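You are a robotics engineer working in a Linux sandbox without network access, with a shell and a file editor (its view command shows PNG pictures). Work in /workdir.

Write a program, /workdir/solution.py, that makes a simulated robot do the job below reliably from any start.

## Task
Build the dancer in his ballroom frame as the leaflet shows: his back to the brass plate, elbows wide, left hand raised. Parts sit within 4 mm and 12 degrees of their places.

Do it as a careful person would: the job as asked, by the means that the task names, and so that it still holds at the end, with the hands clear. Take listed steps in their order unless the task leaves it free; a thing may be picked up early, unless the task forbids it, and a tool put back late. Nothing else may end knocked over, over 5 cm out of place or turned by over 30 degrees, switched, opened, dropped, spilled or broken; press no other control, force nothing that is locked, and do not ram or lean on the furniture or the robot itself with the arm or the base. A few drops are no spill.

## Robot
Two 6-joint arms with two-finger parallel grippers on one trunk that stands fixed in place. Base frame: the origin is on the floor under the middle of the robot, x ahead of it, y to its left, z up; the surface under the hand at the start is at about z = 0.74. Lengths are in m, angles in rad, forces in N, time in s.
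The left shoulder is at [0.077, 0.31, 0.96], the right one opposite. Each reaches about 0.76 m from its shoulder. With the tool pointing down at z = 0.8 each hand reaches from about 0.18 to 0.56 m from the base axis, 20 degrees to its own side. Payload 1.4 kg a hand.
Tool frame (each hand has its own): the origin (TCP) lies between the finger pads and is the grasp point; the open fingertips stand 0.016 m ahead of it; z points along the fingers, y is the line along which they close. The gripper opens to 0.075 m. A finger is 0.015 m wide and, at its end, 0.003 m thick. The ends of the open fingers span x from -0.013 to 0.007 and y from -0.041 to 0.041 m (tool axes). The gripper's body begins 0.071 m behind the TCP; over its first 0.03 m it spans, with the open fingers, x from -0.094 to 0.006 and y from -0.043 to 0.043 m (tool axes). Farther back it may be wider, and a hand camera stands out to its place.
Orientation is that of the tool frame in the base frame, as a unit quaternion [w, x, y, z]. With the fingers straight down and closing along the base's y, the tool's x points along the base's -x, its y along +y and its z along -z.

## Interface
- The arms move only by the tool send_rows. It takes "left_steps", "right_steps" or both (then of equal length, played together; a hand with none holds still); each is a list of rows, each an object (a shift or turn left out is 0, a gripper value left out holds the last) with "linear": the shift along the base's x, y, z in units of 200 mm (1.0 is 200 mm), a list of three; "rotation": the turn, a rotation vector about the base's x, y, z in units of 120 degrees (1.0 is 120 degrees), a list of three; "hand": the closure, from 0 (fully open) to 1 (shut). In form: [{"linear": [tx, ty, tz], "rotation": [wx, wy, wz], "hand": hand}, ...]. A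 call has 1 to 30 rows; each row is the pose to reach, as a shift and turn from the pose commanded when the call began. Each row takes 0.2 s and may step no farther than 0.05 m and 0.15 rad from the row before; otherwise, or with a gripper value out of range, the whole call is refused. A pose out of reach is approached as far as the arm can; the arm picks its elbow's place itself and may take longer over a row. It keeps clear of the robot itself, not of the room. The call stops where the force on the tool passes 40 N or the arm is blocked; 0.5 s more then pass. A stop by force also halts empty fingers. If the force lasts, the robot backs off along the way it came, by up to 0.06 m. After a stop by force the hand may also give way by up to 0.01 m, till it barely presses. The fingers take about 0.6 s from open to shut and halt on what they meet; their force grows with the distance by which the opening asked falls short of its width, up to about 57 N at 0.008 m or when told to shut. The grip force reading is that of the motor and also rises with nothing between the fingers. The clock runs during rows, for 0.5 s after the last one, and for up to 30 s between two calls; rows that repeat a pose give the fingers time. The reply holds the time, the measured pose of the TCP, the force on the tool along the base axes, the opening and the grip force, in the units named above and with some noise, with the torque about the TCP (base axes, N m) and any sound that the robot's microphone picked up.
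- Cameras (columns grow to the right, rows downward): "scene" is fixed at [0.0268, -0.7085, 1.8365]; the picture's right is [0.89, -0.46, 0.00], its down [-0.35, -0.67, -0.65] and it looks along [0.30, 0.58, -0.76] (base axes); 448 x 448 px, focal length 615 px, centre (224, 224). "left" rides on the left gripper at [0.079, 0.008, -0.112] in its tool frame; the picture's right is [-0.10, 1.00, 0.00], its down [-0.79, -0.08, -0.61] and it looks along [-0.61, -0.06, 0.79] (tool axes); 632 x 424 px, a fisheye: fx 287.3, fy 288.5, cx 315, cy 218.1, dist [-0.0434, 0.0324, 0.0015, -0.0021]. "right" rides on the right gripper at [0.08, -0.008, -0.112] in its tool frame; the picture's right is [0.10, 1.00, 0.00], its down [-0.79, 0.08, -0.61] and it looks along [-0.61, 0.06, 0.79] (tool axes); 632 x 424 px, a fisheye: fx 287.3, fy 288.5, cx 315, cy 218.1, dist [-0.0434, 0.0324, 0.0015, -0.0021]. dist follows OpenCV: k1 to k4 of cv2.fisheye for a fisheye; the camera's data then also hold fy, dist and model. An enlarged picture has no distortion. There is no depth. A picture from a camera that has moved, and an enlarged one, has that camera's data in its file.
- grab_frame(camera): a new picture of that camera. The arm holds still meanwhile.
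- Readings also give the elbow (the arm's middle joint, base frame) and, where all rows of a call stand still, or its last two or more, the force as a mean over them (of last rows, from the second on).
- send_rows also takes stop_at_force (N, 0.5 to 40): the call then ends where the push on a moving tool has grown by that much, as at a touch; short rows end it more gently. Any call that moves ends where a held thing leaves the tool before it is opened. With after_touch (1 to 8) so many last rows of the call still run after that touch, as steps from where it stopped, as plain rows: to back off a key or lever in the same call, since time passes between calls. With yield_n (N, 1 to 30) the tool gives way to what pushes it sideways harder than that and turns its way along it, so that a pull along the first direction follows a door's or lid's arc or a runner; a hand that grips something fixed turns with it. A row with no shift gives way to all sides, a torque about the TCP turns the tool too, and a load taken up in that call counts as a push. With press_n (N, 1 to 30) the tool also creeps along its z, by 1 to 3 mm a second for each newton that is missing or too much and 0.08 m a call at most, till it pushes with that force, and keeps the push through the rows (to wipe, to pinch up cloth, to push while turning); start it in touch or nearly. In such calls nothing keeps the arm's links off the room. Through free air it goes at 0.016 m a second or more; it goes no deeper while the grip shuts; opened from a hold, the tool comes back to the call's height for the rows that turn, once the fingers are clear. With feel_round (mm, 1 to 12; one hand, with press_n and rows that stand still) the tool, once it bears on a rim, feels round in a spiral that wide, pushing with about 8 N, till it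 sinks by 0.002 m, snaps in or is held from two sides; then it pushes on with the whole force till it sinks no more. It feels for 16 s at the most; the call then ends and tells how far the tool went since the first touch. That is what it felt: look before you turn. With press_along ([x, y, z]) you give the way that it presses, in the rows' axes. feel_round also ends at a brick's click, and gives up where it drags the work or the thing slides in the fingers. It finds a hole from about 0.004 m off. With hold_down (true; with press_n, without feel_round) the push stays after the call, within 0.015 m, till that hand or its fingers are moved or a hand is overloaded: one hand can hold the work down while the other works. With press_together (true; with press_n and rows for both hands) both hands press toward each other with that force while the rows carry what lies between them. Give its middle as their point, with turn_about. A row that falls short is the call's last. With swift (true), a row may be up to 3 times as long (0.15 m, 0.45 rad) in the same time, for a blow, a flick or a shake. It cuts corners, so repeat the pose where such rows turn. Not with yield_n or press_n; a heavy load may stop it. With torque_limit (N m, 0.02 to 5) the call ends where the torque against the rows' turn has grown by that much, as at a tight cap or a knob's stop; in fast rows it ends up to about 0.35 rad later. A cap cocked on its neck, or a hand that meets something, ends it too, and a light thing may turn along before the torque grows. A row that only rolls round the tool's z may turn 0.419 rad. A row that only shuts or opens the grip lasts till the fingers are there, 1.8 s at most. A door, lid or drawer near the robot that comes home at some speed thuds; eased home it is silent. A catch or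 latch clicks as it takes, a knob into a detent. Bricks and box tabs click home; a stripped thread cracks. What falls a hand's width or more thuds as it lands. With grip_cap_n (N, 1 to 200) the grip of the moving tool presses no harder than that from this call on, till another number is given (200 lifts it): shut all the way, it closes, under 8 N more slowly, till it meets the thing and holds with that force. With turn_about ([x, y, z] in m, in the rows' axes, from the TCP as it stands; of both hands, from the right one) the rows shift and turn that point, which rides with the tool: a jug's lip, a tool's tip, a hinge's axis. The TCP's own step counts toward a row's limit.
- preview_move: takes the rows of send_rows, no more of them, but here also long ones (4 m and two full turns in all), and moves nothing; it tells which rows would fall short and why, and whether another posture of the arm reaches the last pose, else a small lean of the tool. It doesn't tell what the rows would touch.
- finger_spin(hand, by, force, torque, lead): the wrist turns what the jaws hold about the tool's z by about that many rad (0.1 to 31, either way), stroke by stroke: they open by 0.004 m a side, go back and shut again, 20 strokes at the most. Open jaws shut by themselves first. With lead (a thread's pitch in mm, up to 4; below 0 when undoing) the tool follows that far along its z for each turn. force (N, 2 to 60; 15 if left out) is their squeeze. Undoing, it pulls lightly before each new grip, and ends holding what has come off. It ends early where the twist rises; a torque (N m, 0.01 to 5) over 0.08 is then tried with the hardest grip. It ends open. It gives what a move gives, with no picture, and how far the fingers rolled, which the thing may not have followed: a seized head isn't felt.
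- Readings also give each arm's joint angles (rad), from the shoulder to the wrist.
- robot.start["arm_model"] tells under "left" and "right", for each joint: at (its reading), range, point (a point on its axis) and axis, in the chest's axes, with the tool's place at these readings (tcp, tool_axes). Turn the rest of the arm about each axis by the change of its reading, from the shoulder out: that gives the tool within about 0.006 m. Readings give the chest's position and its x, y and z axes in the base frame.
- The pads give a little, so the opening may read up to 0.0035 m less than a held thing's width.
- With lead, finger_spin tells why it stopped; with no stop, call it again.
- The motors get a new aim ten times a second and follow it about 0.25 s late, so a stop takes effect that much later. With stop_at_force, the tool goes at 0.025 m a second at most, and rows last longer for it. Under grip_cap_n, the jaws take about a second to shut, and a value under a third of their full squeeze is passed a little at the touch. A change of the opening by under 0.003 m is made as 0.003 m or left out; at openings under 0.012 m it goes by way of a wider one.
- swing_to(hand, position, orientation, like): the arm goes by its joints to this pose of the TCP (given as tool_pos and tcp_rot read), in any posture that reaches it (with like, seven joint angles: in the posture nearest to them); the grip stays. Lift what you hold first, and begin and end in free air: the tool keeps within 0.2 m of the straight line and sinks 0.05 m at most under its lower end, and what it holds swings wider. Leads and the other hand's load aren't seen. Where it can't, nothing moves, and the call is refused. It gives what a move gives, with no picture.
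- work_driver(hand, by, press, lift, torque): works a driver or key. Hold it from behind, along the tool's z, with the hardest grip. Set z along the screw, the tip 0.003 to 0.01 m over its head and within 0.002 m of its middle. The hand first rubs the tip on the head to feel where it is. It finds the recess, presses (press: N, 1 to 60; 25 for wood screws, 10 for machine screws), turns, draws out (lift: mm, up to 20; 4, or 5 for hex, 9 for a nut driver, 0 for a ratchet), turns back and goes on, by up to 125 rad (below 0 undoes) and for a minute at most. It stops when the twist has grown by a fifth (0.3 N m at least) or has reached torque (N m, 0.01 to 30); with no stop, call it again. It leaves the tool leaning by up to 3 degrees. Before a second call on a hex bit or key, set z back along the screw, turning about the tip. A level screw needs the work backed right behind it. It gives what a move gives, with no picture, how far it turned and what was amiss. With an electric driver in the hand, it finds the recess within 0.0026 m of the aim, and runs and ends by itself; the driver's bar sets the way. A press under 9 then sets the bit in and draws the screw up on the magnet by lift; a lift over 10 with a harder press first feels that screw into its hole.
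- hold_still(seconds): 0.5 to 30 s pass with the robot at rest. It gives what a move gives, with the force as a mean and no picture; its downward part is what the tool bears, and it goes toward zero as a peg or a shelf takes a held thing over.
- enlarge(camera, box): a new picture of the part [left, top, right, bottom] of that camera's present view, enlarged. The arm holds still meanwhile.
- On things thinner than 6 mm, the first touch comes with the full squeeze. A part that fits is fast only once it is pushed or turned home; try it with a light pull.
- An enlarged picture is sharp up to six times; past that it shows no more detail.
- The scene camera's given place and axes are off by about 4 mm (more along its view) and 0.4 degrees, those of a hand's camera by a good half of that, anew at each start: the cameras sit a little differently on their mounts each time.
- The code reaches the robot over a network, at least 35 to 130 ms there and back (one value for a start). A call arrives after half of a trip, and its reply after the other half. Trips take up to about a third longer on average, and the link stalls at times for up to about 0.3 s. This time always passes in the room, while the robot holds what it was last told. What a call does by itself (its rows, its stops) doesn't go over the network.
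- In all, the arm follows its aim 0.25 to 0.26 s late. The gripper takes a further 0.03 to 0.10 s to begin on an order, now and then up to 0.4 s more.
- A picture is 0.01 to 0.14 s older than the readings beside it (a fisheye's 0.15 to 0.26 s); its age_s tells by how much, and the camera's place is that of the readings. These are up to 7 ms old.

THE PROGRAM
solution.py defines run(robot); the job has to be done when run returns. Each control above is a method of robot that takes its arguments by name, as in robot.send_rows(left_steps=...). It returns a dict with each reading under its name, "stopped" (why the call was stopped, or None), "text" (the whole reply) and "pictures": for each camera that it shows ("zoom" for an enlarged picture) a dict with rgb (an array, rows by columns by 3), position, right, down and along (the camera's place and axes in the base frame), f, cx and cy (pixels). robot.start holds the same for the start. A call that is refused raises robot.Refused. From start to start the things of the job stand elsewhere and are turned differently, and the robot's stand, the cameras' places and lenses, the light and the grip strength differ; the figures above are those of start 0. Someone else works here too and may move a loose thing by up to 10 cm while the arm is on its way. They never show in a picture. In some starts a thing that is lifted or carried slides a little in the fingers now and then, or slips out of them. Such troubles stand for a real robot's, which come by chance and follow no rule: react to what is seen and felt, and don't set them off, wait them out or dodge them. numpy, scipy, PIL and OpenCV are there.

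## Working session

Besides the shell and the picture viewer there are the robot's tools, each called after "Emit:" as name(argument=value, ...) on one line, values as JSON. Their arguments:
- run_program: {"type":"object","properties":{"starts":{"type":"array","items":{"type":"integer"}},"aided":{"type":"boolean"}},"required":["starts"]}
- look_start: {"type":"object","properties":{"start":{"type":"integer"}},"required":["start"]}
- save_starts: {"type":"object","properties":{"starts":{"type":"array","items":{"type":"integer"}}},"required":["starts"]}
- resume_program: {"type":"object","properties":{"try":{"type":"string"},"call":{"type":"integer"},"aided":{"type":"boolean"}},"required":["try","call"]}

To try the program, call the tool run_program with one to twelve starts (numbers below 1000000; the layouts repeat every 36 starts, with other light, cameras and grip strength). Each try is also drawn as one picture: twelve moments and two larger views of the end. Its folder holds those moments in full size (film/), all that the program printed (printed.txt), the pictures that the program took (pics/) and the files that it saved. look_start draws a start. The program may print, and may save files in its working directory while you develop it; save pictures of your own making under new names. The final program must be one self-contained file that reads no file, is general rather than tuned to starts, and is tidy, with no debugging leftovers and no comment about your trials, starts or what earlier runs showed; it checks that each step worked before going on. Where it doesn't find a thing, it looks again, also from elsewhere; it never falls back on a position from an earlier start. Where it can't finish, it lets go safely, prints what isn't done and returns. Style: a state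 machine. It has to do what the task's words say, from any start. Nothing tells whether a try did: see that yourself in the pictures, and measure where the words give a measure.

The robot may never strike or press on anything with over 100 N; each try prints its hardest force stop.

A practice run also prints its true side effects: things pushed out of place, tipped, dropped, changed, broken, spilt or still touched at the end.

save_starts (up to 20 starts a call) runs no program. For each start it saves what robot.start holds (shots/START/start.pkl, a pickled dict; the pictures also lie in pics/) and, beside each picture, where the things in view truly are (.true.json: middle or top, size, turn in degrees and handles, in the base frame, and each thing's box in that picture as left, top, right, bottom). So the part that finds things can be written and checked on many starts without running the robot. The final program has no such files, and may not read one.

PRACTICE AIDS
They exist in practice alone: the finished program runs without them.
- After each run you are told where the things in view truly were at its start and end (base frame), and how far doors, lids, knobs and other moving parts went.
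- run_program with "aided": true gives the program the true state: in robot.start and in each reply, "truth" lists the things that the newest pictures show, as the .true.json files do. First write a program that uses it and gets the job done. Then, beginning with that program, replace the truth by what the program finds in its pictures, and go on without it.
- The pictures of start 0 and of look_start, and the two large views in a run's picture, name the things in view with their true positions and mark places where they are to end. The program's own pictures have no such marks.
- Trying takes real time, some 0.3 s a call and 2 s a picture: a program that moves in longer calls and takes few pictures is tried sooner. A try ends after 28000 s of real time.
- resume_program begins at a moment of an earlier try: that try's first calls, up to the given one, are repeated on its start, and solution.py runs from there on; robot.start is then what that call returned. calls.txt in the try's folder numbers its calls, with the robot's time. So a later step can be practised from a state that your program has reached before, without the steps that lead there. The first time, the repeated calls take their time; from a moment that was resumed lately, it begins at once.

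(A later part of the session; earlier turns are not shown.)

View /tmp/a.png

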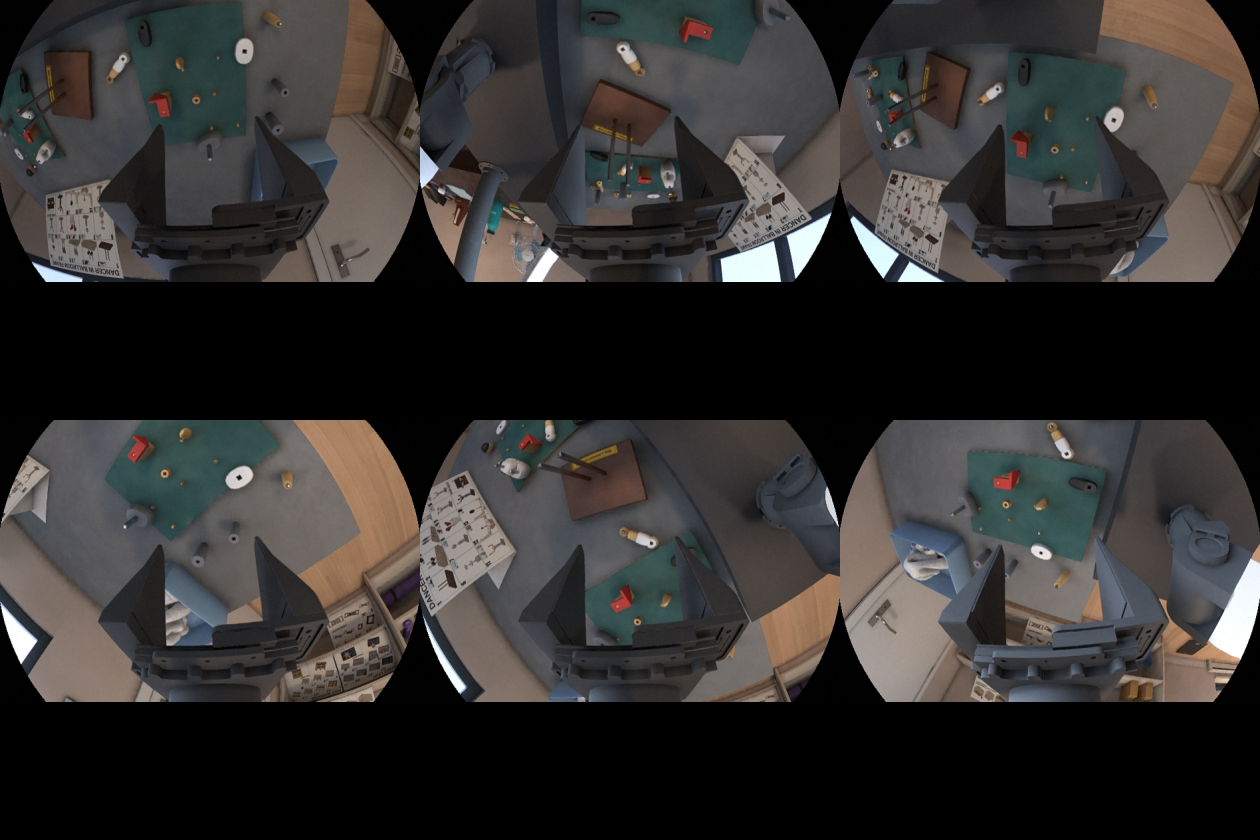

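```bash
cd /workdir; ls; ls dev; wc -l dev/*.py
```

```text
dev
pics
runs
shots
solution.py
start0
__pycache__
a_geom.py
b_shape.py
c_vision.py
cal.pkl
d_parts.py
dbg.py
e_belief.py
ex.py
f_space.py
fp.py
g_arm.py
h_room.py
kin0.py
m_arm.py
m_body.py
m_chest.py
m_grip.py
m_pelvis.py
m_rest.py
m_rest2.py
m_room.py
m_scap.py
m_shoe.py
mod.py
sfit.py
sheet.py
show.py
sv.py
t1.py
t10.py
t2.py
t3.py
t4.py
t5.py
t6.py
t7.py
t8.py
t9.py
tab.py
viz.py
   164 dev/a_geom.py
   240 dev/b_shape.py
   290 dev/c_vision.py
   130 dev/d_parts.py
    38 dev/dbg.py
   157 dev/e_belief.py
    77 dev/ex.py
    77 dev/f_space.py
    35 dev/fp.py
   150 dev/g_arm.py
   201 dev/h_room.py
    33 dev/kin0.py
    26 dev/m_arm.py
    15 dev/m_body.py
    19 dev/m_chest.py
    29 dev/m_grip.py
    13 dev/m_pelvis.py
    30 dev/m_rest.py
    19 dev/m_rest2.py
    27 dev/m_room.py
    16 dev/m_scap.py
     8 dev/m_shoe.py
    17 dev/mod.py
    51 dev/sfit.py
    11 dev/sheet.py
     5 dev/show.py
    22 dev/sv.py
    11 dev/t1.py
    16 dev/t10.py
    21 dev/t2.py
     6 dev/t3.py
    33 dev/t4.py
    12 dev/t5.py
     9 dev/t6.py
     7 dev/t7.py
     9 dev/t8.py
    31 dev/t9.py
    15 dev/tab.py
    36 dev/viz.py
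  2106 total
```

```bash
cd /workdir/dev; cat a_geom.py b_shape.py
```

```text
import functools
import time

import cv2
import numpy as np
from scipy import ndimage
from scipy.linalg import block_diag
from scipy.sparse.csgraph import dijkstra
from scipy.spatial import ConvexHull, cKDTree
from scipy.spatial.transform import Rotation

cv2.setNumThreads(1)
MM = 0.001
DEG = np.pi / 180
EX, EY, EZ = np.eye(3)


# ---------------------------------------------------------------- poses (4 x 4 matrices)

def unit(v):
    v = np.asarray(v, float)
    return v / (np.linalg.norm(v, axis=-1, keepdims=True) + 1e-12)


def cross(a, b):
    a, b = np.asarray(a), np.asarray(b)
    return a[..., [1, 2, 0]] * b[..., [2, 0, 1]] - a[..., [2, 0, 1]] * b[..., [1, 2, 0]]


def turn(vector):
    """Rotation matrices of rotation vectors."""
    vector = np.asarray(vector, float)
    if vector.ndim == 1:
        return cv2.Rodrigues(vector)[0]
    return Rotation.from_rotvec(vector).as_matrix()


def turn_vector(matrix):
    return Rotation.from_matrix(matrix).as_rotvec()


def pose(rotation=None, position=(0, 0, 0)):
    rotation = np.eye(3) if rotation is None else np.asarray(rotation, float)
    position = np.asarray(position, float)
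    out = np.zeros(np.broadcast_shapes(rotation.shape[:-2], position.shape[:-1]) + (4, 4))
    out[..., :3, :3] = rotation
    out[..., :3, 3] = position
    out[..., 3, 3] = 1
    return out


def inverse(T):
    back = np.swapaxes(T[..., :3, :3], -1, -2)
    return pose(back, -(back @ T[..., :3, 3:])[..., 0])


def apply(T, points):
    points = np.asarray(points, float)
    if T.ndim == 2:
        return points @ T[:3, :3].T + T[:3, 3]
    return points @ np.swapaxes(T[..., :3, :3], -1, -2) + T[..., None, :3, 3]


def shifted(T, offset):
    out = T.copy()
    out[..., :3, 3] += offset
    return out


def gap(A, B):
    """Distance and angle between two poses."""
    cosine = (np.einsum('...ij,...ij->...', A[..., :3, :3], B[..., :3, :3]) - 1) / 2
    return np.linalg.norm(A[..., :3, 3] - B[..., :3, 3], axis=-1), np.arccos(np.clip(cosine, -1, 1))


def between(A, B, share):
    """Poses that share of the way from A to B."""
    share = np.asarray(share, float)[..., None]
    return pose(turn(turn_vector(B[:3, :3] @ A[:3, :3].T) * share) @ A[:3, :3], A[:3, 3] + (B[:3, 3] - A[:3, 3]) * share)


def grid(*axes):
    """All combinations of the values, one array for each axis."""
    return [values.ravel() for values in np.meshgrid(*axes, indexing='ij')]


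def frame(z, x_hint):
    """Rotation with the given z axis and an x axis as near to the hint as can be."""
    z = unit(z)
    y = unit(cross(z, x_hint))
    return np.stack([cross(y, z), y, np.broadcast_to(z, y.shape)], -1)


def about(axis, angle):
    """Rotation matrices about a coordinate axis (0, 1 or 2) for an array of angles."""
    angle = np.asarray(angle, float)
    out = np.zeros(angle.shape + (3, 3))
    i, j = (axis + 1) % 3, (axis + 2) % 3
    out[..., axis, axis] = 1
    out[..., i, i] = out[..., j, j] = np.cos(angle)
    out[..., j, i] = np.sin(angle)
    out[..., i, j] = -np.sin(angle)
    return out


# ---------------------------------------------------------------- arm kinematics
# Joints: base, shoulder, elbow, wrist pitch, wrist yaw, roll. At zero the upper arm stands up
# and the forearm and the tool point ahead.

BASE = {'left': np.array([0.06, 0.3, 0.96]), 'right': np.array([0.06, -0.3, 0.96])}
JOINT_AXES = (2, 1, 1, 1, 2, 0)
JOINT_OFFSETS = np.array([[0, 0, 0], [0.02, 0, 0], [0, 0, 0.264], [0.245, 0, 0.06], [0.074, 0, 0], [0, 0, 0]])
FLANGE_TO_TOOL = pose([[0, 0, 1], [0, 1, 0], [-1, 0, 0]], [0.1663, 0, -0.044])
JOINT_LOW = np.array([-2.2, -1.536, -1.536, -1.536, -1.536, -2.059])
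JOINT_HIGH = np.array([2.2, 2.059, 1.483, 1.536, 1.536, 2.059])


def links(side, q):
    """Poses of the six links and of the tool for joint angles of shape (..., 6)."""
    q = np.asarray(q, float)
    T = pose(position=BASE[side])
    out = []
    for j in range(6):
        T = T @ pose(about(JOINT_AXES[j], q[..., j]), JOINT_OFFSETS[j])
        out.append(T)
    return out + [T @ FLANGE_TO_TOOL]


def forward(side, q):
    return links(side, q)[-1]


def solve_joints(side, T):
    """Joint angles for tool poses; the elbow is stretched where a pose is out of reach."""
    flange = T @ inverse(FLANGE_TO_TOOL)
    wrist = flange[..., :3, 3] - BASE[side]
    base = np.arctan2(wrist[..., 1], wrist[..., 0])
    R = about(2, -base) @ flange[..., :3, :3]
    pitch = np.arctan2(-R[..., 2, 0], R[..., 0, 0])
    pitch = np.where(pitch < -2, pitch + 2 * np.pi, pitch)
    yaw = np.arcsin(np.clip(R[..., 1, 0], -1, 1))
    roll = np.arctan2(-R[..., 1, 2], R[..., 1, 1])
    r = np.hypot(wrist[..., 0], wrist[..., 1]) - 0.02 - 0.074 * np.cos(pitch)
    z = wrist[..., 2] + 0.074 * np.sin(pitch)
    upper, fore = 0.264, np.hypot(0.245, 0.06)
    cosine = (r * r + z * z - upper ** 2 - fore ** 2) / (2 * upper * fore)
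    bend = np.arccos(np.clip(cosine, -1, 1))
    shoulder = np.arctan2(r, z) - np.arctan2(fore * np.sin(bend), upper + fore * np.cos(bend))
    elbow = bend - np.arctan2(0.245, 0.06)
    return np.stack([base, shoulder, elbow, pitch - shoulder - elbow, yaw, roll], -1)


def slack(q):
    """How far (rad) joint angles keep from the joints' limits and from a stretched elbow."""
    stretch = (q[..., 2] + np.arctan2(0.245, 0.06) - 0.3) / 2
    return np.minimum(np.minimum(q - JOINT_LOW, JOINT_HIGH - q).min(-1), stretch)


def jacobian(side, q, point):
    """Motion (shift, then turn) of a point that rides on the hand, for each joint."""
    frames = links(side, q)
    axes = np.array([frames[j][:3, JOINT_AXES[j]] for j in range(6)])
    origins = np.array([frames[j][:3, 3] for j in range(6)])
    return np.vstack([cross(axes, point - origins).T, axes.T])
from a_geom import *


# ---------------------------------------------------------------- solid shapes

GREY, BLACK, WHITE, WOOD, RED, GREEN, BROWN, STEEL, BRASS, PAPER, BLUE = range(11)
OUTLINE, CREASE, HOLE, PRINT = range(4)


class Piece:
    """A convex body whose skin is stretched over rings of points (mm)."""

    def __init__(self, rings, colour, seen=True, solid=True):
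        rings = np.asarray(rings, float) * MM
        middles = rings.mean(1)
        if cross(rings[0, 0] - middles[0], rings[0, 1] - middles[0]) @ (middles[-1] - middles[0]) < 0:
            rings = rings[:, ::-1]
        self.rings, self.colour, self.seen, self.solid = rings, colour, seen, solid
        after = np.roll(rings, -1, 1)
        walls = unit(cross(after[1:] - rings[:-1], rings[1:] - after[:-1]) * 1e6)
        caps = unit(cross(rings - middles[:, None], after - middles[:, None]).sum(1) * 1e6)
        faces = np.concatenate([np.broadcast_to(-caps[0], walls[:1].shape), walls,
                                np.broadcast_to(caps[-1], walls[:1].shape)])
        self.edges = np.concatenate([np.stack([rings, after, faces[:-1], faces[1:]], 2),
                                     np.stack([rings[:-1], rings[1:], np.roll(walls, 1, 1), walls], 2)]).reshape(-1, 4, 3)
        self.points = rings.reshape(-1, 3)
        planes = ConvexHull(self.points).equations
        self.planes = planes[np.unique(np.round(planes * [30, 30, 30, 3000]), axis=0, return_index=True)[1]]
        self.middle = (self.points.min(0) + self.points.max(0)) / 2
        self.radius = np.linalg.norm(self.points - self.middle, axis=1).max()

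    def depth(self, points):
        """How far points lie outside the piece (negative inside)."""
        return (points @ self.planes[:, :3].T + self.planes[:, 3]).max(-1)

    def hides(self, points, eye):
        """Whether the piece lies between each point and the eye."""
        room = -(points @ self.planes[:, :3].T + self.planes[:, 3] + 0.35 * MM)
        rate = (eye - points) @ self.planes[:, :3].T
        with np.errstate(divide='ignore', invalid='ignore'):
            t = room / rate
        return np.where(rate < 0, t, 0).max(1).clip(0) < np.where(rate >= 0, t, 1).min(1).clip(max=1)

    def skin(self, spacing):
        """Points spread over the surface, with their normals."""
        rings = np.concatenate([self.rings[:1] * 0 + self.rings[0].mean(0), self.rings,
                                self.rings[:1] * 0 + self.rings[-1].mean(0)])
        after = np.roll(rings, -1, 1)
        corners = np.stack([rings[:-1], after[:-1], after[1:], rings[1:]], 2).reshape(-1, 4, 3)
        triangles = np.concatenate([corners[:, :3], corners[:, [0, 2, 3]]])
        normals = cross(triangles[:, 1] - triangles[:, 0], triangles[:, 2] - triangles[:, 0])
        area = np.cumsum(np.linalg.norm(normals, axis=1) / 2)
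        count = int(area[-1] / spacing ** 2) + 4
        k = np.arange(count) + 0.5
        pick = np.searchsorted(area, k / count * area[-1])
        u, v = np.sqrt(k * 0.7548777 % 1), k * 0.5698403 % 1
        weights = np.stack([1 - u, u * (1 - v), u * v], 1)
        return np.einsum('ni,nij->nj', weights, triangles[pick]), unit(normals[pick] * 1e9)


class Mark:
    """A closed line (mm) on a flat face: the rim of a hole, or the border of a print."""

    def __init__(self, corners, normal, kind=HOLE, colour=BLACK):
        corners = np.asarray(corners, float) * MM
        after = np.roll(corners, -1, 0)
        outward = cross(after - corners, normal)
        outward = unit(outward * np.sign(np.sum(outward * (corners - corners.mean(0)), 1))[:, None])
        self.edges = np.stack([corners, after, outward, np.broadcast_to(normal, corners.shape)], 1)
        self.kind, self.colour = kind, colour


class Shape:
    """A rigid thing made of pieces and marks."""

    def __init__(self, *items):
        self.pieces = [item for item in items if isinstance(item, Piece) and item.solid]
        drawn = [item for item in items if isinstance(item, Mark) or item.seen]
        self.edges = np.concatenate([item.edges for item in drawn])
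        self.colours = np.concatenate([np.full(len(item.edges), item.colour) for item in drawn])
        self.kinds = np.concatenate([np.full(len(item.edges), getattr(item, 'kind', OUTLINE)) for item in drawn])
        self.sharp = np.sum(self.edges[:, 2] * self.edges[:, 3], 1) < np.cos(50 * DEG)
        self.points = np.concatenate([piece.points for piece in self.pieces])
        self.hull = self.points[ConvexHull(self.points).vertices]
        self.middle, self.half = (self.points.min(0) + self.points.max(0)) / 2, np.ptp(self.points, axis=0) / 2
        self.radius = np.linalg.norm(self.points - self.middle, axis=1).max()
        self.balls = np.array([[*piece.middle, piece.radius] for piece in self.pieces])
        self.skins, self.field, self.bundles = {}, None, None

    def depth(self, points):
        return np.min([piece.depth(points) for piece in self.pieces], 0)

    def distance(self, points):
        """Like depth, but read from a grid that ends 30 mm around the shape."""
        if self.field is None:
            cell = max(self.radius / 50, 1.3 * MM)
            low, high = self.points.min(0) - 30 * MM, self.points.max(0) + 30 * MM
            axes = [np.arange(a, b + cell, cell, np.float32) for a, b in zip(low, high)]
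            layers = np.stack(np.meshgrid(*axes, indexing='ij'), -1)
            self.field = cell, low, np.array([self.depth(layer) for layer in layers], np.float32)
        cell, low, values = self.field
        index = ((points - low) / cell + 0.5).astype(np.int32)
        flat = np.ravel_multi_index(np.moveaxis(index, -1, 0), values.shape, 'clip')
        return values.ravel()[flat]

    def hides(self, points, eye):
        rays = unit(points - eye)
        to_balls = self.balls[:, :3] - eye
        along = rays @ to_balls.T
        near = (np.sum(to_balls ** 2, 1) - along ** 2 < self.balls[:, 3] ** 2) \
            & (along - self.balls[:, 3] < np.linalg.norm(points - eye, axis=1)[:, None])
        hidden = np.zeros(len(points), bool)
        for k in np.flatnonzero(near.any(0)):
            test = near[:, k] & ~hidden
            if test.any():
                hidden[test] = self.pieces[k].hides(points[test], eye)
        return hidden

    def skin(self, spacing):
        """Points, normals and colours of the outer surface."""
        if spacing not in self.skins:
            found = [(*piece.skin(spacing), piece.colour) for piece in self.pieces]
            points, normals = (np.concatenate([f[i] for f in found]) for i in (0, 1))
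            colours = np.concatenate([np.full(len(f[0]), f[2]) for f in found])
            outer = self.depth(points + normals * 0.6 * MM) > 0
            self.skins[spacing] = points[outer], normals[outer], colours[outer]
        return self.skins[spacing]

    def cloud(self):
        """Points on the faces and along the edges, in bundles of 24 neighbours."""
        if self.bundles is None:
            spacing = float(np.clip(self.radius / 16, 2.5 * MM, 12 * MM))
            points = [self.skin(spacing)[0], self.points]
            for piece in self.pieces:
                for a, b, first, second in piece.edges:
                    if first @ second < 0.7:
                        points.append(np.linspace(a, b, int(np.linalg.norm(b - a) / spacing * 2) + 2)[1:-1])
            points = np.concatenate(points)
            points = points[np.unique(np.round(points / spacing * 2), axis=0, return_index=True)[1]]
            self.bundles = np.array(bundled(points, 24), np.float32)
        return self.bundles

    def lines(self, eye, spacing):
        """The edges that show from the eye: edge numbers, shares along them, and kinds."""
        a, b, first, second = self.edges.transpose(1, 0, 2)
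        view = unit(eye - (a + b) / 2)
        f, s = np.sum(first * view, 1), np.sum(second * view, 1)
        body = self.kinds == OUTLINE
        outline = body & (f * s < 0)
        chosen = np.flatnonzero(outline | (body & self.sharp & (f > 0.1) & (s > 0.1)) | (~body & (s > 0.25)))
        lengths = np.linalg.norm(cross(b[chosen] - a[chosen], view[chosen]), axis=1) \
            * np.where(self.kinds[chosen] == HOLE, 2, 1)
        ends = np.cumsum(lengths)
        at = np.arange(spacing / 2, ends[-1] if len(ends) else 0, spacing)
        k = np.searchsorted(ends, at)
        index = chosen[k]
        kinds = np.where(body[index] & ~outline[index], CREASE, self.kinds[index])
        return index, 1 - (ends[k] - at) / lengths[k], kinds

    def contour(self, eye, spacing):
        """Visible edge points with their tangents, outward directions across the view, kinds and colours."""
        index, share, kinds = self.lines(eye, spacing)
        a, b, first, second = self.edges[index].transpose(1, 0, 2)
        points = a + (b - a) * share[:, None]
        view = unit(points - eye)
        across = unit(cross(view, b - a) * 1e3)
        outward = np.where((kinds <= CREASE)[:, None], first + second, first)
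        across *= np.where(np.sum(across * outward, 1) < 0, -1, 1)[:, None]
        keep = ~self.hides(points + across * (kinds == OUTLINE)[:, None] * 0.4 * MM, eye)
        found = dict(points=points, along=cross(across, view), across=across, kinds=kinds,
                     colours=self.colours[index], index=index, share=share)
        return {name: values[keep] for name, values in found.items()}


def bundled(points, size):
    if len(points) <= size:
        return [np.resize(points, (size, 3))]
    order = np.argsort(points[:, np.ptp(points, axis=0).argmax()])
    cut = max(round(len(points) / 2 / size), 1) * size
    return bundled(points[order[:cut]], size) + bundled(points[order[cut:]], size)


def oval(a, b, power=2.0, count=24):
    t = np.arange(count) * 2 * np.pi / count
    c, s = np.cos(t), np.sin(t)
    return np.stack([a * np.sign(c) * np.abs(c) ** (2 / power), b * np.sign(s) * np.abs(s) ** (2 / power)], 1)


def square(a, b=None, angle=0):
    corners = np.array([[1, 1], [-1, 1], [-1, -1], [1, -1]]) * [a, a if b is None else b]
    return corners @ about(2, angle * DEG)[:2, :2].T


def ring(outline, level, at=(0, 0), axis=2):
    """An outline set across a coordinate axis."""
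    return np.insert(np.asarray(outline, float) + at, axis, level, axis=1)


def loft(colour, sections, power=2.0, at=(0, 0), axis=2, count=24):
    """A body with oval sections (level, half width, half depth[, shift, shift])."""
    return Piece([ring(oval(s[1], s[2], power, count) + (s[3:5] if len(s) > 3 else 0), s[0], at, axis)
                  for s in sections], colour)


def lathe(colour, sections, at=(0, 0), axis=2, count=24):
    return loft(colour, [(level, radius, radius) for level, radius in sections], 2.0, at, axis, count)


def block(colour, x, y, z, seen=True):
    outline = square((x[1] - x[0]) / 2, (y[1] - y[0]) / 2) + [np.mean(x), np.mean(y)]
    return Piece([ring(outline, level) for level in z], colour, seen)


def peg(at, low, high, angle=0, half=3.0, colour=STEEL, tip=(1.4, 2.2)):
    return Piece([ring(square(h, angle=angle), level, at)
                  for level, h in ((low, half), (high - tip[1], half), (high, half - tip[0]))], colour)


def hole(at, level, facing, angle=0, half=3.05):
    return Mark(ring(square(half, angle=angle), level, at), facing * EZ)


def stick(colour, start, end, radii, count=12):
    axes = frame(np.subtract(end, start), [0.3, 0.5, 0.1])
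    return Piece([ring(oval(r, r, 2, count), 0) @ axes.T + p for p, r in zip((start, end), radii)], colour)


def hollowed(rings, colour):
    """The pieces of a body that isn't convex along its length."""
    return [Piece(rings, colour, solid=False)] + [Piece(rings[k:k + 2], colour, seen=False) for k in range(len(rings) - 1)]


def rounded(corners, radius):
    """A convex polygon, given anticlockwise, grown by a radius."""
    corners = np.asarray(corners, float)
    sides = np.roll(corners, -1, 0) - corners
    after = np.arctan2(-sides[:, 0], sides[:, 1])
    before = np.roll(after, 1)
    angles = before[:, None] + ((after - before) % (2 * np.pi))[:, None] * np.linspace(0, 1, 4)
    return (corners[:, None] + radius * np.stack([np.cos(angles), np.sin(angles)], -1)).reshape(-1, 2)
```

```bash
cd /workdir/dev; cat c_vision.py
```

```text
from b_shape import *


# ---------------------------------------------------------------- pictures

def hidden(points, eye, things):
    """Which points the things (shape and pose) cover from the eye."""
    rays = unit(points - eye)
    covered = np.zeros(len(points), bool)
    for shape, T in things:
        to_middle = apply(T, shape.middle) - eye
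        test = ~covered & (to_middle @ to_middle - (rays @ to_middle).clip(0) ** 2 < shape.radius ** 2)
        if test.any():
            back = inverse(T)
            covered[test] = shape.hides(apply(back, points[test]), apply(back, eye))
    return covered


class Picture:
    """One camera picture. Its chain of nodes gives the camera's pose in the room."""

    def __init__(self, data, chain=None):
        self.rgb = np.ascontiguousarray(data['rgb'])
        self.size = np.array(self.rgb.shape[1::-1])
        self.focal = np.array([data['f'], data.get('fy', data['f'])])
        self.centre = np.array([data['cx'], data['cy']]) - 0.5
        self.fisheye = np.array(data['dist']) if data.get('model') == 'fisheye' else None
        axes = np.array([data['right'], data['down'], data['along']]).T
        self.read = pose(Rotation.from_matrix(axes).as_matrix(), data['position'])
        self.chain = chain or [Node(self.read)]
        self.blockers, self.grey = [], np.zeros(3, np.float32)
        self.axis = self.rays(self.size / 2)
        self.cone = np.arccos(self.rays(self.size * np.array([[0, 0], [0, 1], [1, 0], [1, 1]])) @ self.axis).max()

    @property
    def pose(self):
        return chained(self.chain)

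    def freeze(self, anchor):
        """Keeps the camera and the hands where they are now, as seen from a node, whatever the robot does next."""
        back = inverse(anchor.T)
        self.chain = [anchor, Node(back @ self.pose)]
        self.blockers = [(shape, [anchor, Node(back @ chained(chain))]) for shape, chain in self.blockers]
        return self

    def stretch(self, angle):
        k, sq = self.fisheye, angle ** 2
        return 1 + sq * (k[0] + sq * (k[1] + sq * (k[2] + sq * k[3])))

    def pixels(self, points):
        """Pixels of points given in the camera's axes."""
        flat, depth = points[..., :2], points[..., 2:]
        if self.fisheye is None:
            return flat / np.maximum(depth, 1e-4) * self.focal + self.centre
        radius = np.linalg.norm(flat, axis=-1, keepdims=True) + 1e-9
        angle = np.minimum(np.arctan2(radius, depth), 1.5)
        return flat / radius * angle * self.stretch(angle) * self.focal + self.centre

    def rays(self, pixels):
        """Directions of pixels in the camera's axes."""
        flat = (pixels - self.centre) / self.focal
        radius = np.linalg.norm(flat, axis=-1, keepdims=True) + 1e-9
        angle = np.arctan(radius) if self.fisheye is None else radius / self.stretch(radius / self.stretch(radius))
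        return np.concatenate([flat / radius * np.sin(angle), np.cos(angle)], -1)

    def project(self, points):
        return self.pixels(apply(inverse(self.pose), points))

    def contains(self, pixels, border=2):
        inside = ((pixels > border) & (pixels < self.size - 1 - border)).all(-1)
        if self.fisheye is not None:
            inside &= np.linalg.norm(pixels - self.centre, axis=-1) < 300
        return inside

    def may_show(self, shape, T):
        middle = apply(inverse(self.pose) @ T, shape.middle)
        distance = np.linalg.norm(middle)
        return distance < shape.radius or np.arccos(middle @ self.axis / distance) < self.cone + np.arcsin(shape.radius / distance)

    def scale(self, points):
        """Pixels per metre at points given in the camera's axes."""
        return self.focal[0] / (points[..., 2].clip(0.02) if self.fisheye is None else np.linalg.norm(points, axis=-1))

    @functools.lru_cache(maxsize=6)
    def levels(self):
        """Log brightness and two log colour ratios, in full size and halved up to four times."""
        logs = np.log(cv2.GaussianBlur(self.rgb.astype(np.float32), (0, 0), 0.7) + 10)
        levels = [cv2.transform(logs, np.array([[1 / 3, 1 / 3, 1 / 3], [1, -1, 0], [0, -1, 1]], np.float32))]
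        for _ in range(4):
            levels.append(cv2.pyrDown(levels[-1]))
        return levels

    def sample(self, pixels, level=0):
        places = (pixels.reshape(pixels.shape[0], -1, 2) / 2 ** level).astype(np.float32)
        values = cv2.remap(self.levels()[level], places, None, cv2.INTER_LINEAR, borderMode=cv2.BORDER_REPLICATE)
        return values.reshape(pixels.shape[:-1] + (3,)) - self.grey

    def hidden(self, points, things=()):
        """Which points are covered by the hands or by the things."""
        return hidden(points, self.pose[:3, 3], list(things) + [(shape, chained(chain)) for shape, chain in self.blockers])


# Each paint against the table's grey: log brightness and the two log colour ratios, then how widely they scatter.
PAINTS = np.array([[-0.1, 0, 0.04, 0.45, 0.09, 0.09], [-0.8, 0, 0.01, 0.5, 0.1, 0.1], [0.55, 0, 0, 0.4, 0.09, 0.09],
                   [0.1, 0.2, -0.31, 0.6, 0.09, 0.12], [-0.15, 0.9, -0.08, 0.6, 0.25, 0.15], [-0.27, -0.34, -0.04, 0.4, 0.13, 0.12],
                   [-0.25, 0.32, -0.12, 0.45, 0.12, 0.11], [0, 0, 0, 1.5, 0.2, 0.25], [0.25, 0.2, -0.7, 0.6, 0.15, 0.3],
                   [0.5, 0.04, -0.06, 0.28, 0.1, 0.1], [0.1, -0.22, 0.22, 0.6, 0.15, 0.15]], np.float32)


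def looks_like(values, colours, leeway=(1, 1, 1)):
    """How well sampled values match the paints, from 0 to 1."""
    paint = PAINTS[colours]
    away = ((values - paint[..., :3]) / (paint[..., 3:] * np.float32(leeway))) ** 2
    return 1 / (1 + (away.sum(-1) / 2) ** 2)


# ---------------------------------------------------------------- fitting shapes to pictures

class Node:
    """A pose. With a spread (m and rad, own axes, or a covariance) a fit may move it from where it is expected."""

    def __init__(self, T, spread=None):
        self.T = T.copy()
        self.expect(spread)

    def expect(self, spread, T=None):
        self.prior = (self.T if T is None else T).copy()
        self.weight = None
        if spread is not None:
            spread = np.asarray(spread, float)
            self.weight = np.linalg.inv(spread) if spread.ndim == 2 else np.diag(np.repeat(spread, 6 // len(spread)) ** -2.)
        return self

    def offset(self):
        return twist(inverse(self.prior) @ self.T)


def twist(T):
    return np.concatenate([T[:3, 3], cv2.Rodrigues(T[:3, :3])[0][:, 0]])


def untwist(vector):
    return pose(turn(vector[3:]), vector[:3])


def chained(chain):
    T = chain[0].T
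    for node in chain[1:]:
        T = T @ node.T
    return T


class Trace:
    """The edges that a picture shows near the contour of one shape."""
    STEPS = 14

    def __init__(self, picture, shape, chain, others, reach, count):
        self.picture, self.shape, self.chain = picture, shape, chain
        T = chained(chain)
        seen = inverse(picture.pose) @ T
        extent = min(shape.radius, np.linalg.norm(apply(seen, shape.middle)) * picture.cone * 0.8)
        found = shape.contour(inverse(seen)[:3, 3], max(0.6 * MM, 8 * extent / count))
        points = apply(seen, found['points'])
        keep = picture.contains(picture.pixels(points), 4) & (points[:, 2] > 0.02)
        if keep.any():
            clear = found['points'][keep] + found['across'][keep] * 0.5 * MM
            keep[keep] = ~picture.hidden(apply(T, clear), others)
        self.found = found = {name: values[keep] for name, values in found.items()}
        self.count = int(keep.sum())
        if self.count:
            self.search(points[keep], found['along'] @ seen[:3, :3].T, found['across'] @ seen[:3, :3].T, reach)

    def search(self, points, along, across, reach):
        """Keeps the three best edges across each contour point, as planes through the camera."""
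        picture, kinds = self.picture, self.found['kinds']
        scale = picture.scale(points)
        self.pixel = 1 / np.median(scale)
        self.step = step = max(reach / (self.STEPS - 3), 0.7 * self.pixel)
        level = int(np.clip(np.log2(step / self.pixel) + 0.3, 0, 4))
        base = picture.pixels(points)
        per_across = picture.pixels(points + across * step) - base
        per_along = picture.pixels(points + along * max(step, 1.5 * self.pixel)) - base
        places = base[:, None, None] + np.arange(-self.STEPS, self.STEPS + 1)[:, None, None] * per_across[:, None, None] \
            + np.arange(-2, 3)[:, None] * per_along[:, None, None] * 0.8
        samples = picture.sample(places, level)
        values = samples.mean(2)
        slope = (values[:, 2:] - values[:, :-2]) * [1, 1.3, 1.3]
        strength = np.linalg.norm(slope, axis=-1)
        left, middle, right = strength[:, :-2], strength[:, 1:-1], strength[:, 2:]
        sharp = (middle - 0.6 * ndimage.minimum_filter1d(middle, 7, axis=1)).clip(0)
        floor = 0.02 + 1.5 * np.percentile(strength, 35)
        worth = sharp ** 2 / (sharp ** 2 + floor ** 2) * (1 + sharp.clip(max=1)) * (middle >= left) * (middle > right)
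        inner = looks_like(values[:, :-4], self.found['colours'][:, None], (3, 1.5, 1.5))
        brighter = slope[:, 1:-1, 0] > 0
        worth *= np.where((kinds == HOLE)[:, None], 0.15 + 0.85 * brighter, 0.15 + 0.85 * inner)
        worth *= picture.contains(places[:, 2:-2, 2])
        best = np.argsort(-worth, 1)[:, :3]
        left, middle, right, self.worth = (np.take_along_axis(v, best, 1) for v in (left, middle, right, worth))
        fine = ((left - right) / np.minimum(2 * (left - 2 * middle + right), -1e-9)).clip(-0.5, 0.5)
        offsets = (best - self.STEPS + 2 + fine) * step
        self.planes = unit(cross(points[:, None] + across[:, None] * offsets[..., None], along[:, None]))
        self.planes *= np.sign(np.sum(self.planes * across[:, None], -1))[..., None]

    def match(self, width):
        """Contour points in the room, the normals of their edges' planes, their misses, and their weights."""
        camera = self.picture.pose
        points = apply(chained(self.chain), self.found['points'])
        planes = self.planes @ camera[:3, :3].T
        misses = np.einsum('nkj,nj->nk', planes, points - camera[:3, 3])
        chance = self.worth * np.exp(-0.5 * (misses / width) ** 2)
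        weights = chance / (chance.sum(1, keepdims=True) + 0.12)
        total = weights.sum(1) + 1e-9
        return points, np.einsum('nk,nkj->nj', weights, planes) / total[:, None], (weights * misses).sum(1) / total, total

    def support(self):
        """For each contour point, how surely an edge lies right on it."""
        if not self.count:
            return np.zeros(0)
        return self.match(0.3 * MM + 0.6 * self.pixel)[3]


def ladder(reach, finest=1.3 * MM):
    """Search distances from coarse to fine."""
    return np.geomspace(reach, finest, max(int(np.log2(reach / finest) + 1.7), 2))


class Fit:
    """Moves the free nodes until the shapes' contours lie on the pictures' edges.

    views: for each picture, the things (shape, chain) to fit and the things that only hide them.
    tied: further free nodes, and the inverse of their joint covariance.
    """

    def __init__(self, views, reaches, count=160, tied=((), np.zeros((0, 0)))):
        chains = [chain for picture, things, _ in views for chain in [picture.chain] + [c for _, c in things]]
        own = {id(node): node for chain in chains for node in chain if node.weight is not None}
        self.nodes = list(tied[0]) + list(own.values())
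        self.slot = {id(node): slice(6 * k, 6 * k + 6) for k, node in enumerate(self.nodes)}
        self.H = self.weight = block_diag(tied[1], *[node.weight for node in own.values()])
        for reach in reaches:
            self.traces = []
            for picture, things, blockers in views:
                placed = [(shape, chained(chain)) for shape, chain in list(things) + list(blockers)]
                self.traces += [Trace(picture, shape, chain, placed[:k] + placed[k + 1:], reach, count)
                                for k, (shape, chain) in enumerate(things)]
            for share in (0.6, 0.45, 0.33, 0.25) if self.nodes else ():
                self.step(reach * share)

    def offsets(self):
        return np.concatenate([node.offset() for node in self.nodes])

    def levers(self, trace, points, normals):
        """How each free node moves a trace's points along the normals, as seen from its camera."""
        rows = np.zeros((len(points), len(self.weight)))
        for sign, chain in ((1, trace.chain), (-1, trace.picture.chain)):
            T = np.eye(4)
            for node in chain:
                T = T @ node.T
                if id(node) in self.slot:
                    shift, arm = normals @ T[:3, :3], (points - T[:3, 3]) @ T[:3, :3]
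                    rows[:, self.slot[id(node)]] += sign * np.hstack([shift, cross(arm, shift)])
        return rows

    def equations(self, width):
        H, g = self.weight.copy(), self.weight @ self.offsets()
        for trace in self.traces:
            if trace.count:
                spread = max(width, 0.8 * trace.step)
                points, normals, misses, weights = trace.match(spread)
                rows = self.levers(trace, points, normals)
                weights = weights * min(1, 30 / trace.count) / ((0.35 * MM) ** 2 + spread ** 2)
                H += rows.T @ (rows * weights[:, None])
                g += rows.T @ (weights * misses)
        return H, g

    def step(self, width):
        self.H, g = self.equations(width)
        change = -np.linalg.solve(self.H, g)
        for node in self.nodes:
            node.T = node.T @ untwist(change[self.slot[id(node)]])

    def covariance(self, node):
        s = self.slot[id(node)]
        return np.linalg.inv(self.H)[s, s]

    def support(self, node=None):
        """The share of the contour (of the thing that ends in this node) that lies on edges, and its point count."""
        found = [t.support() for t in self.traces if node is None or t.chain[-1] is node]
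        found = np.concatenate(found) if found else []
        return (float(np.mean(found)) if len(found) else 0.0), len(found)
```

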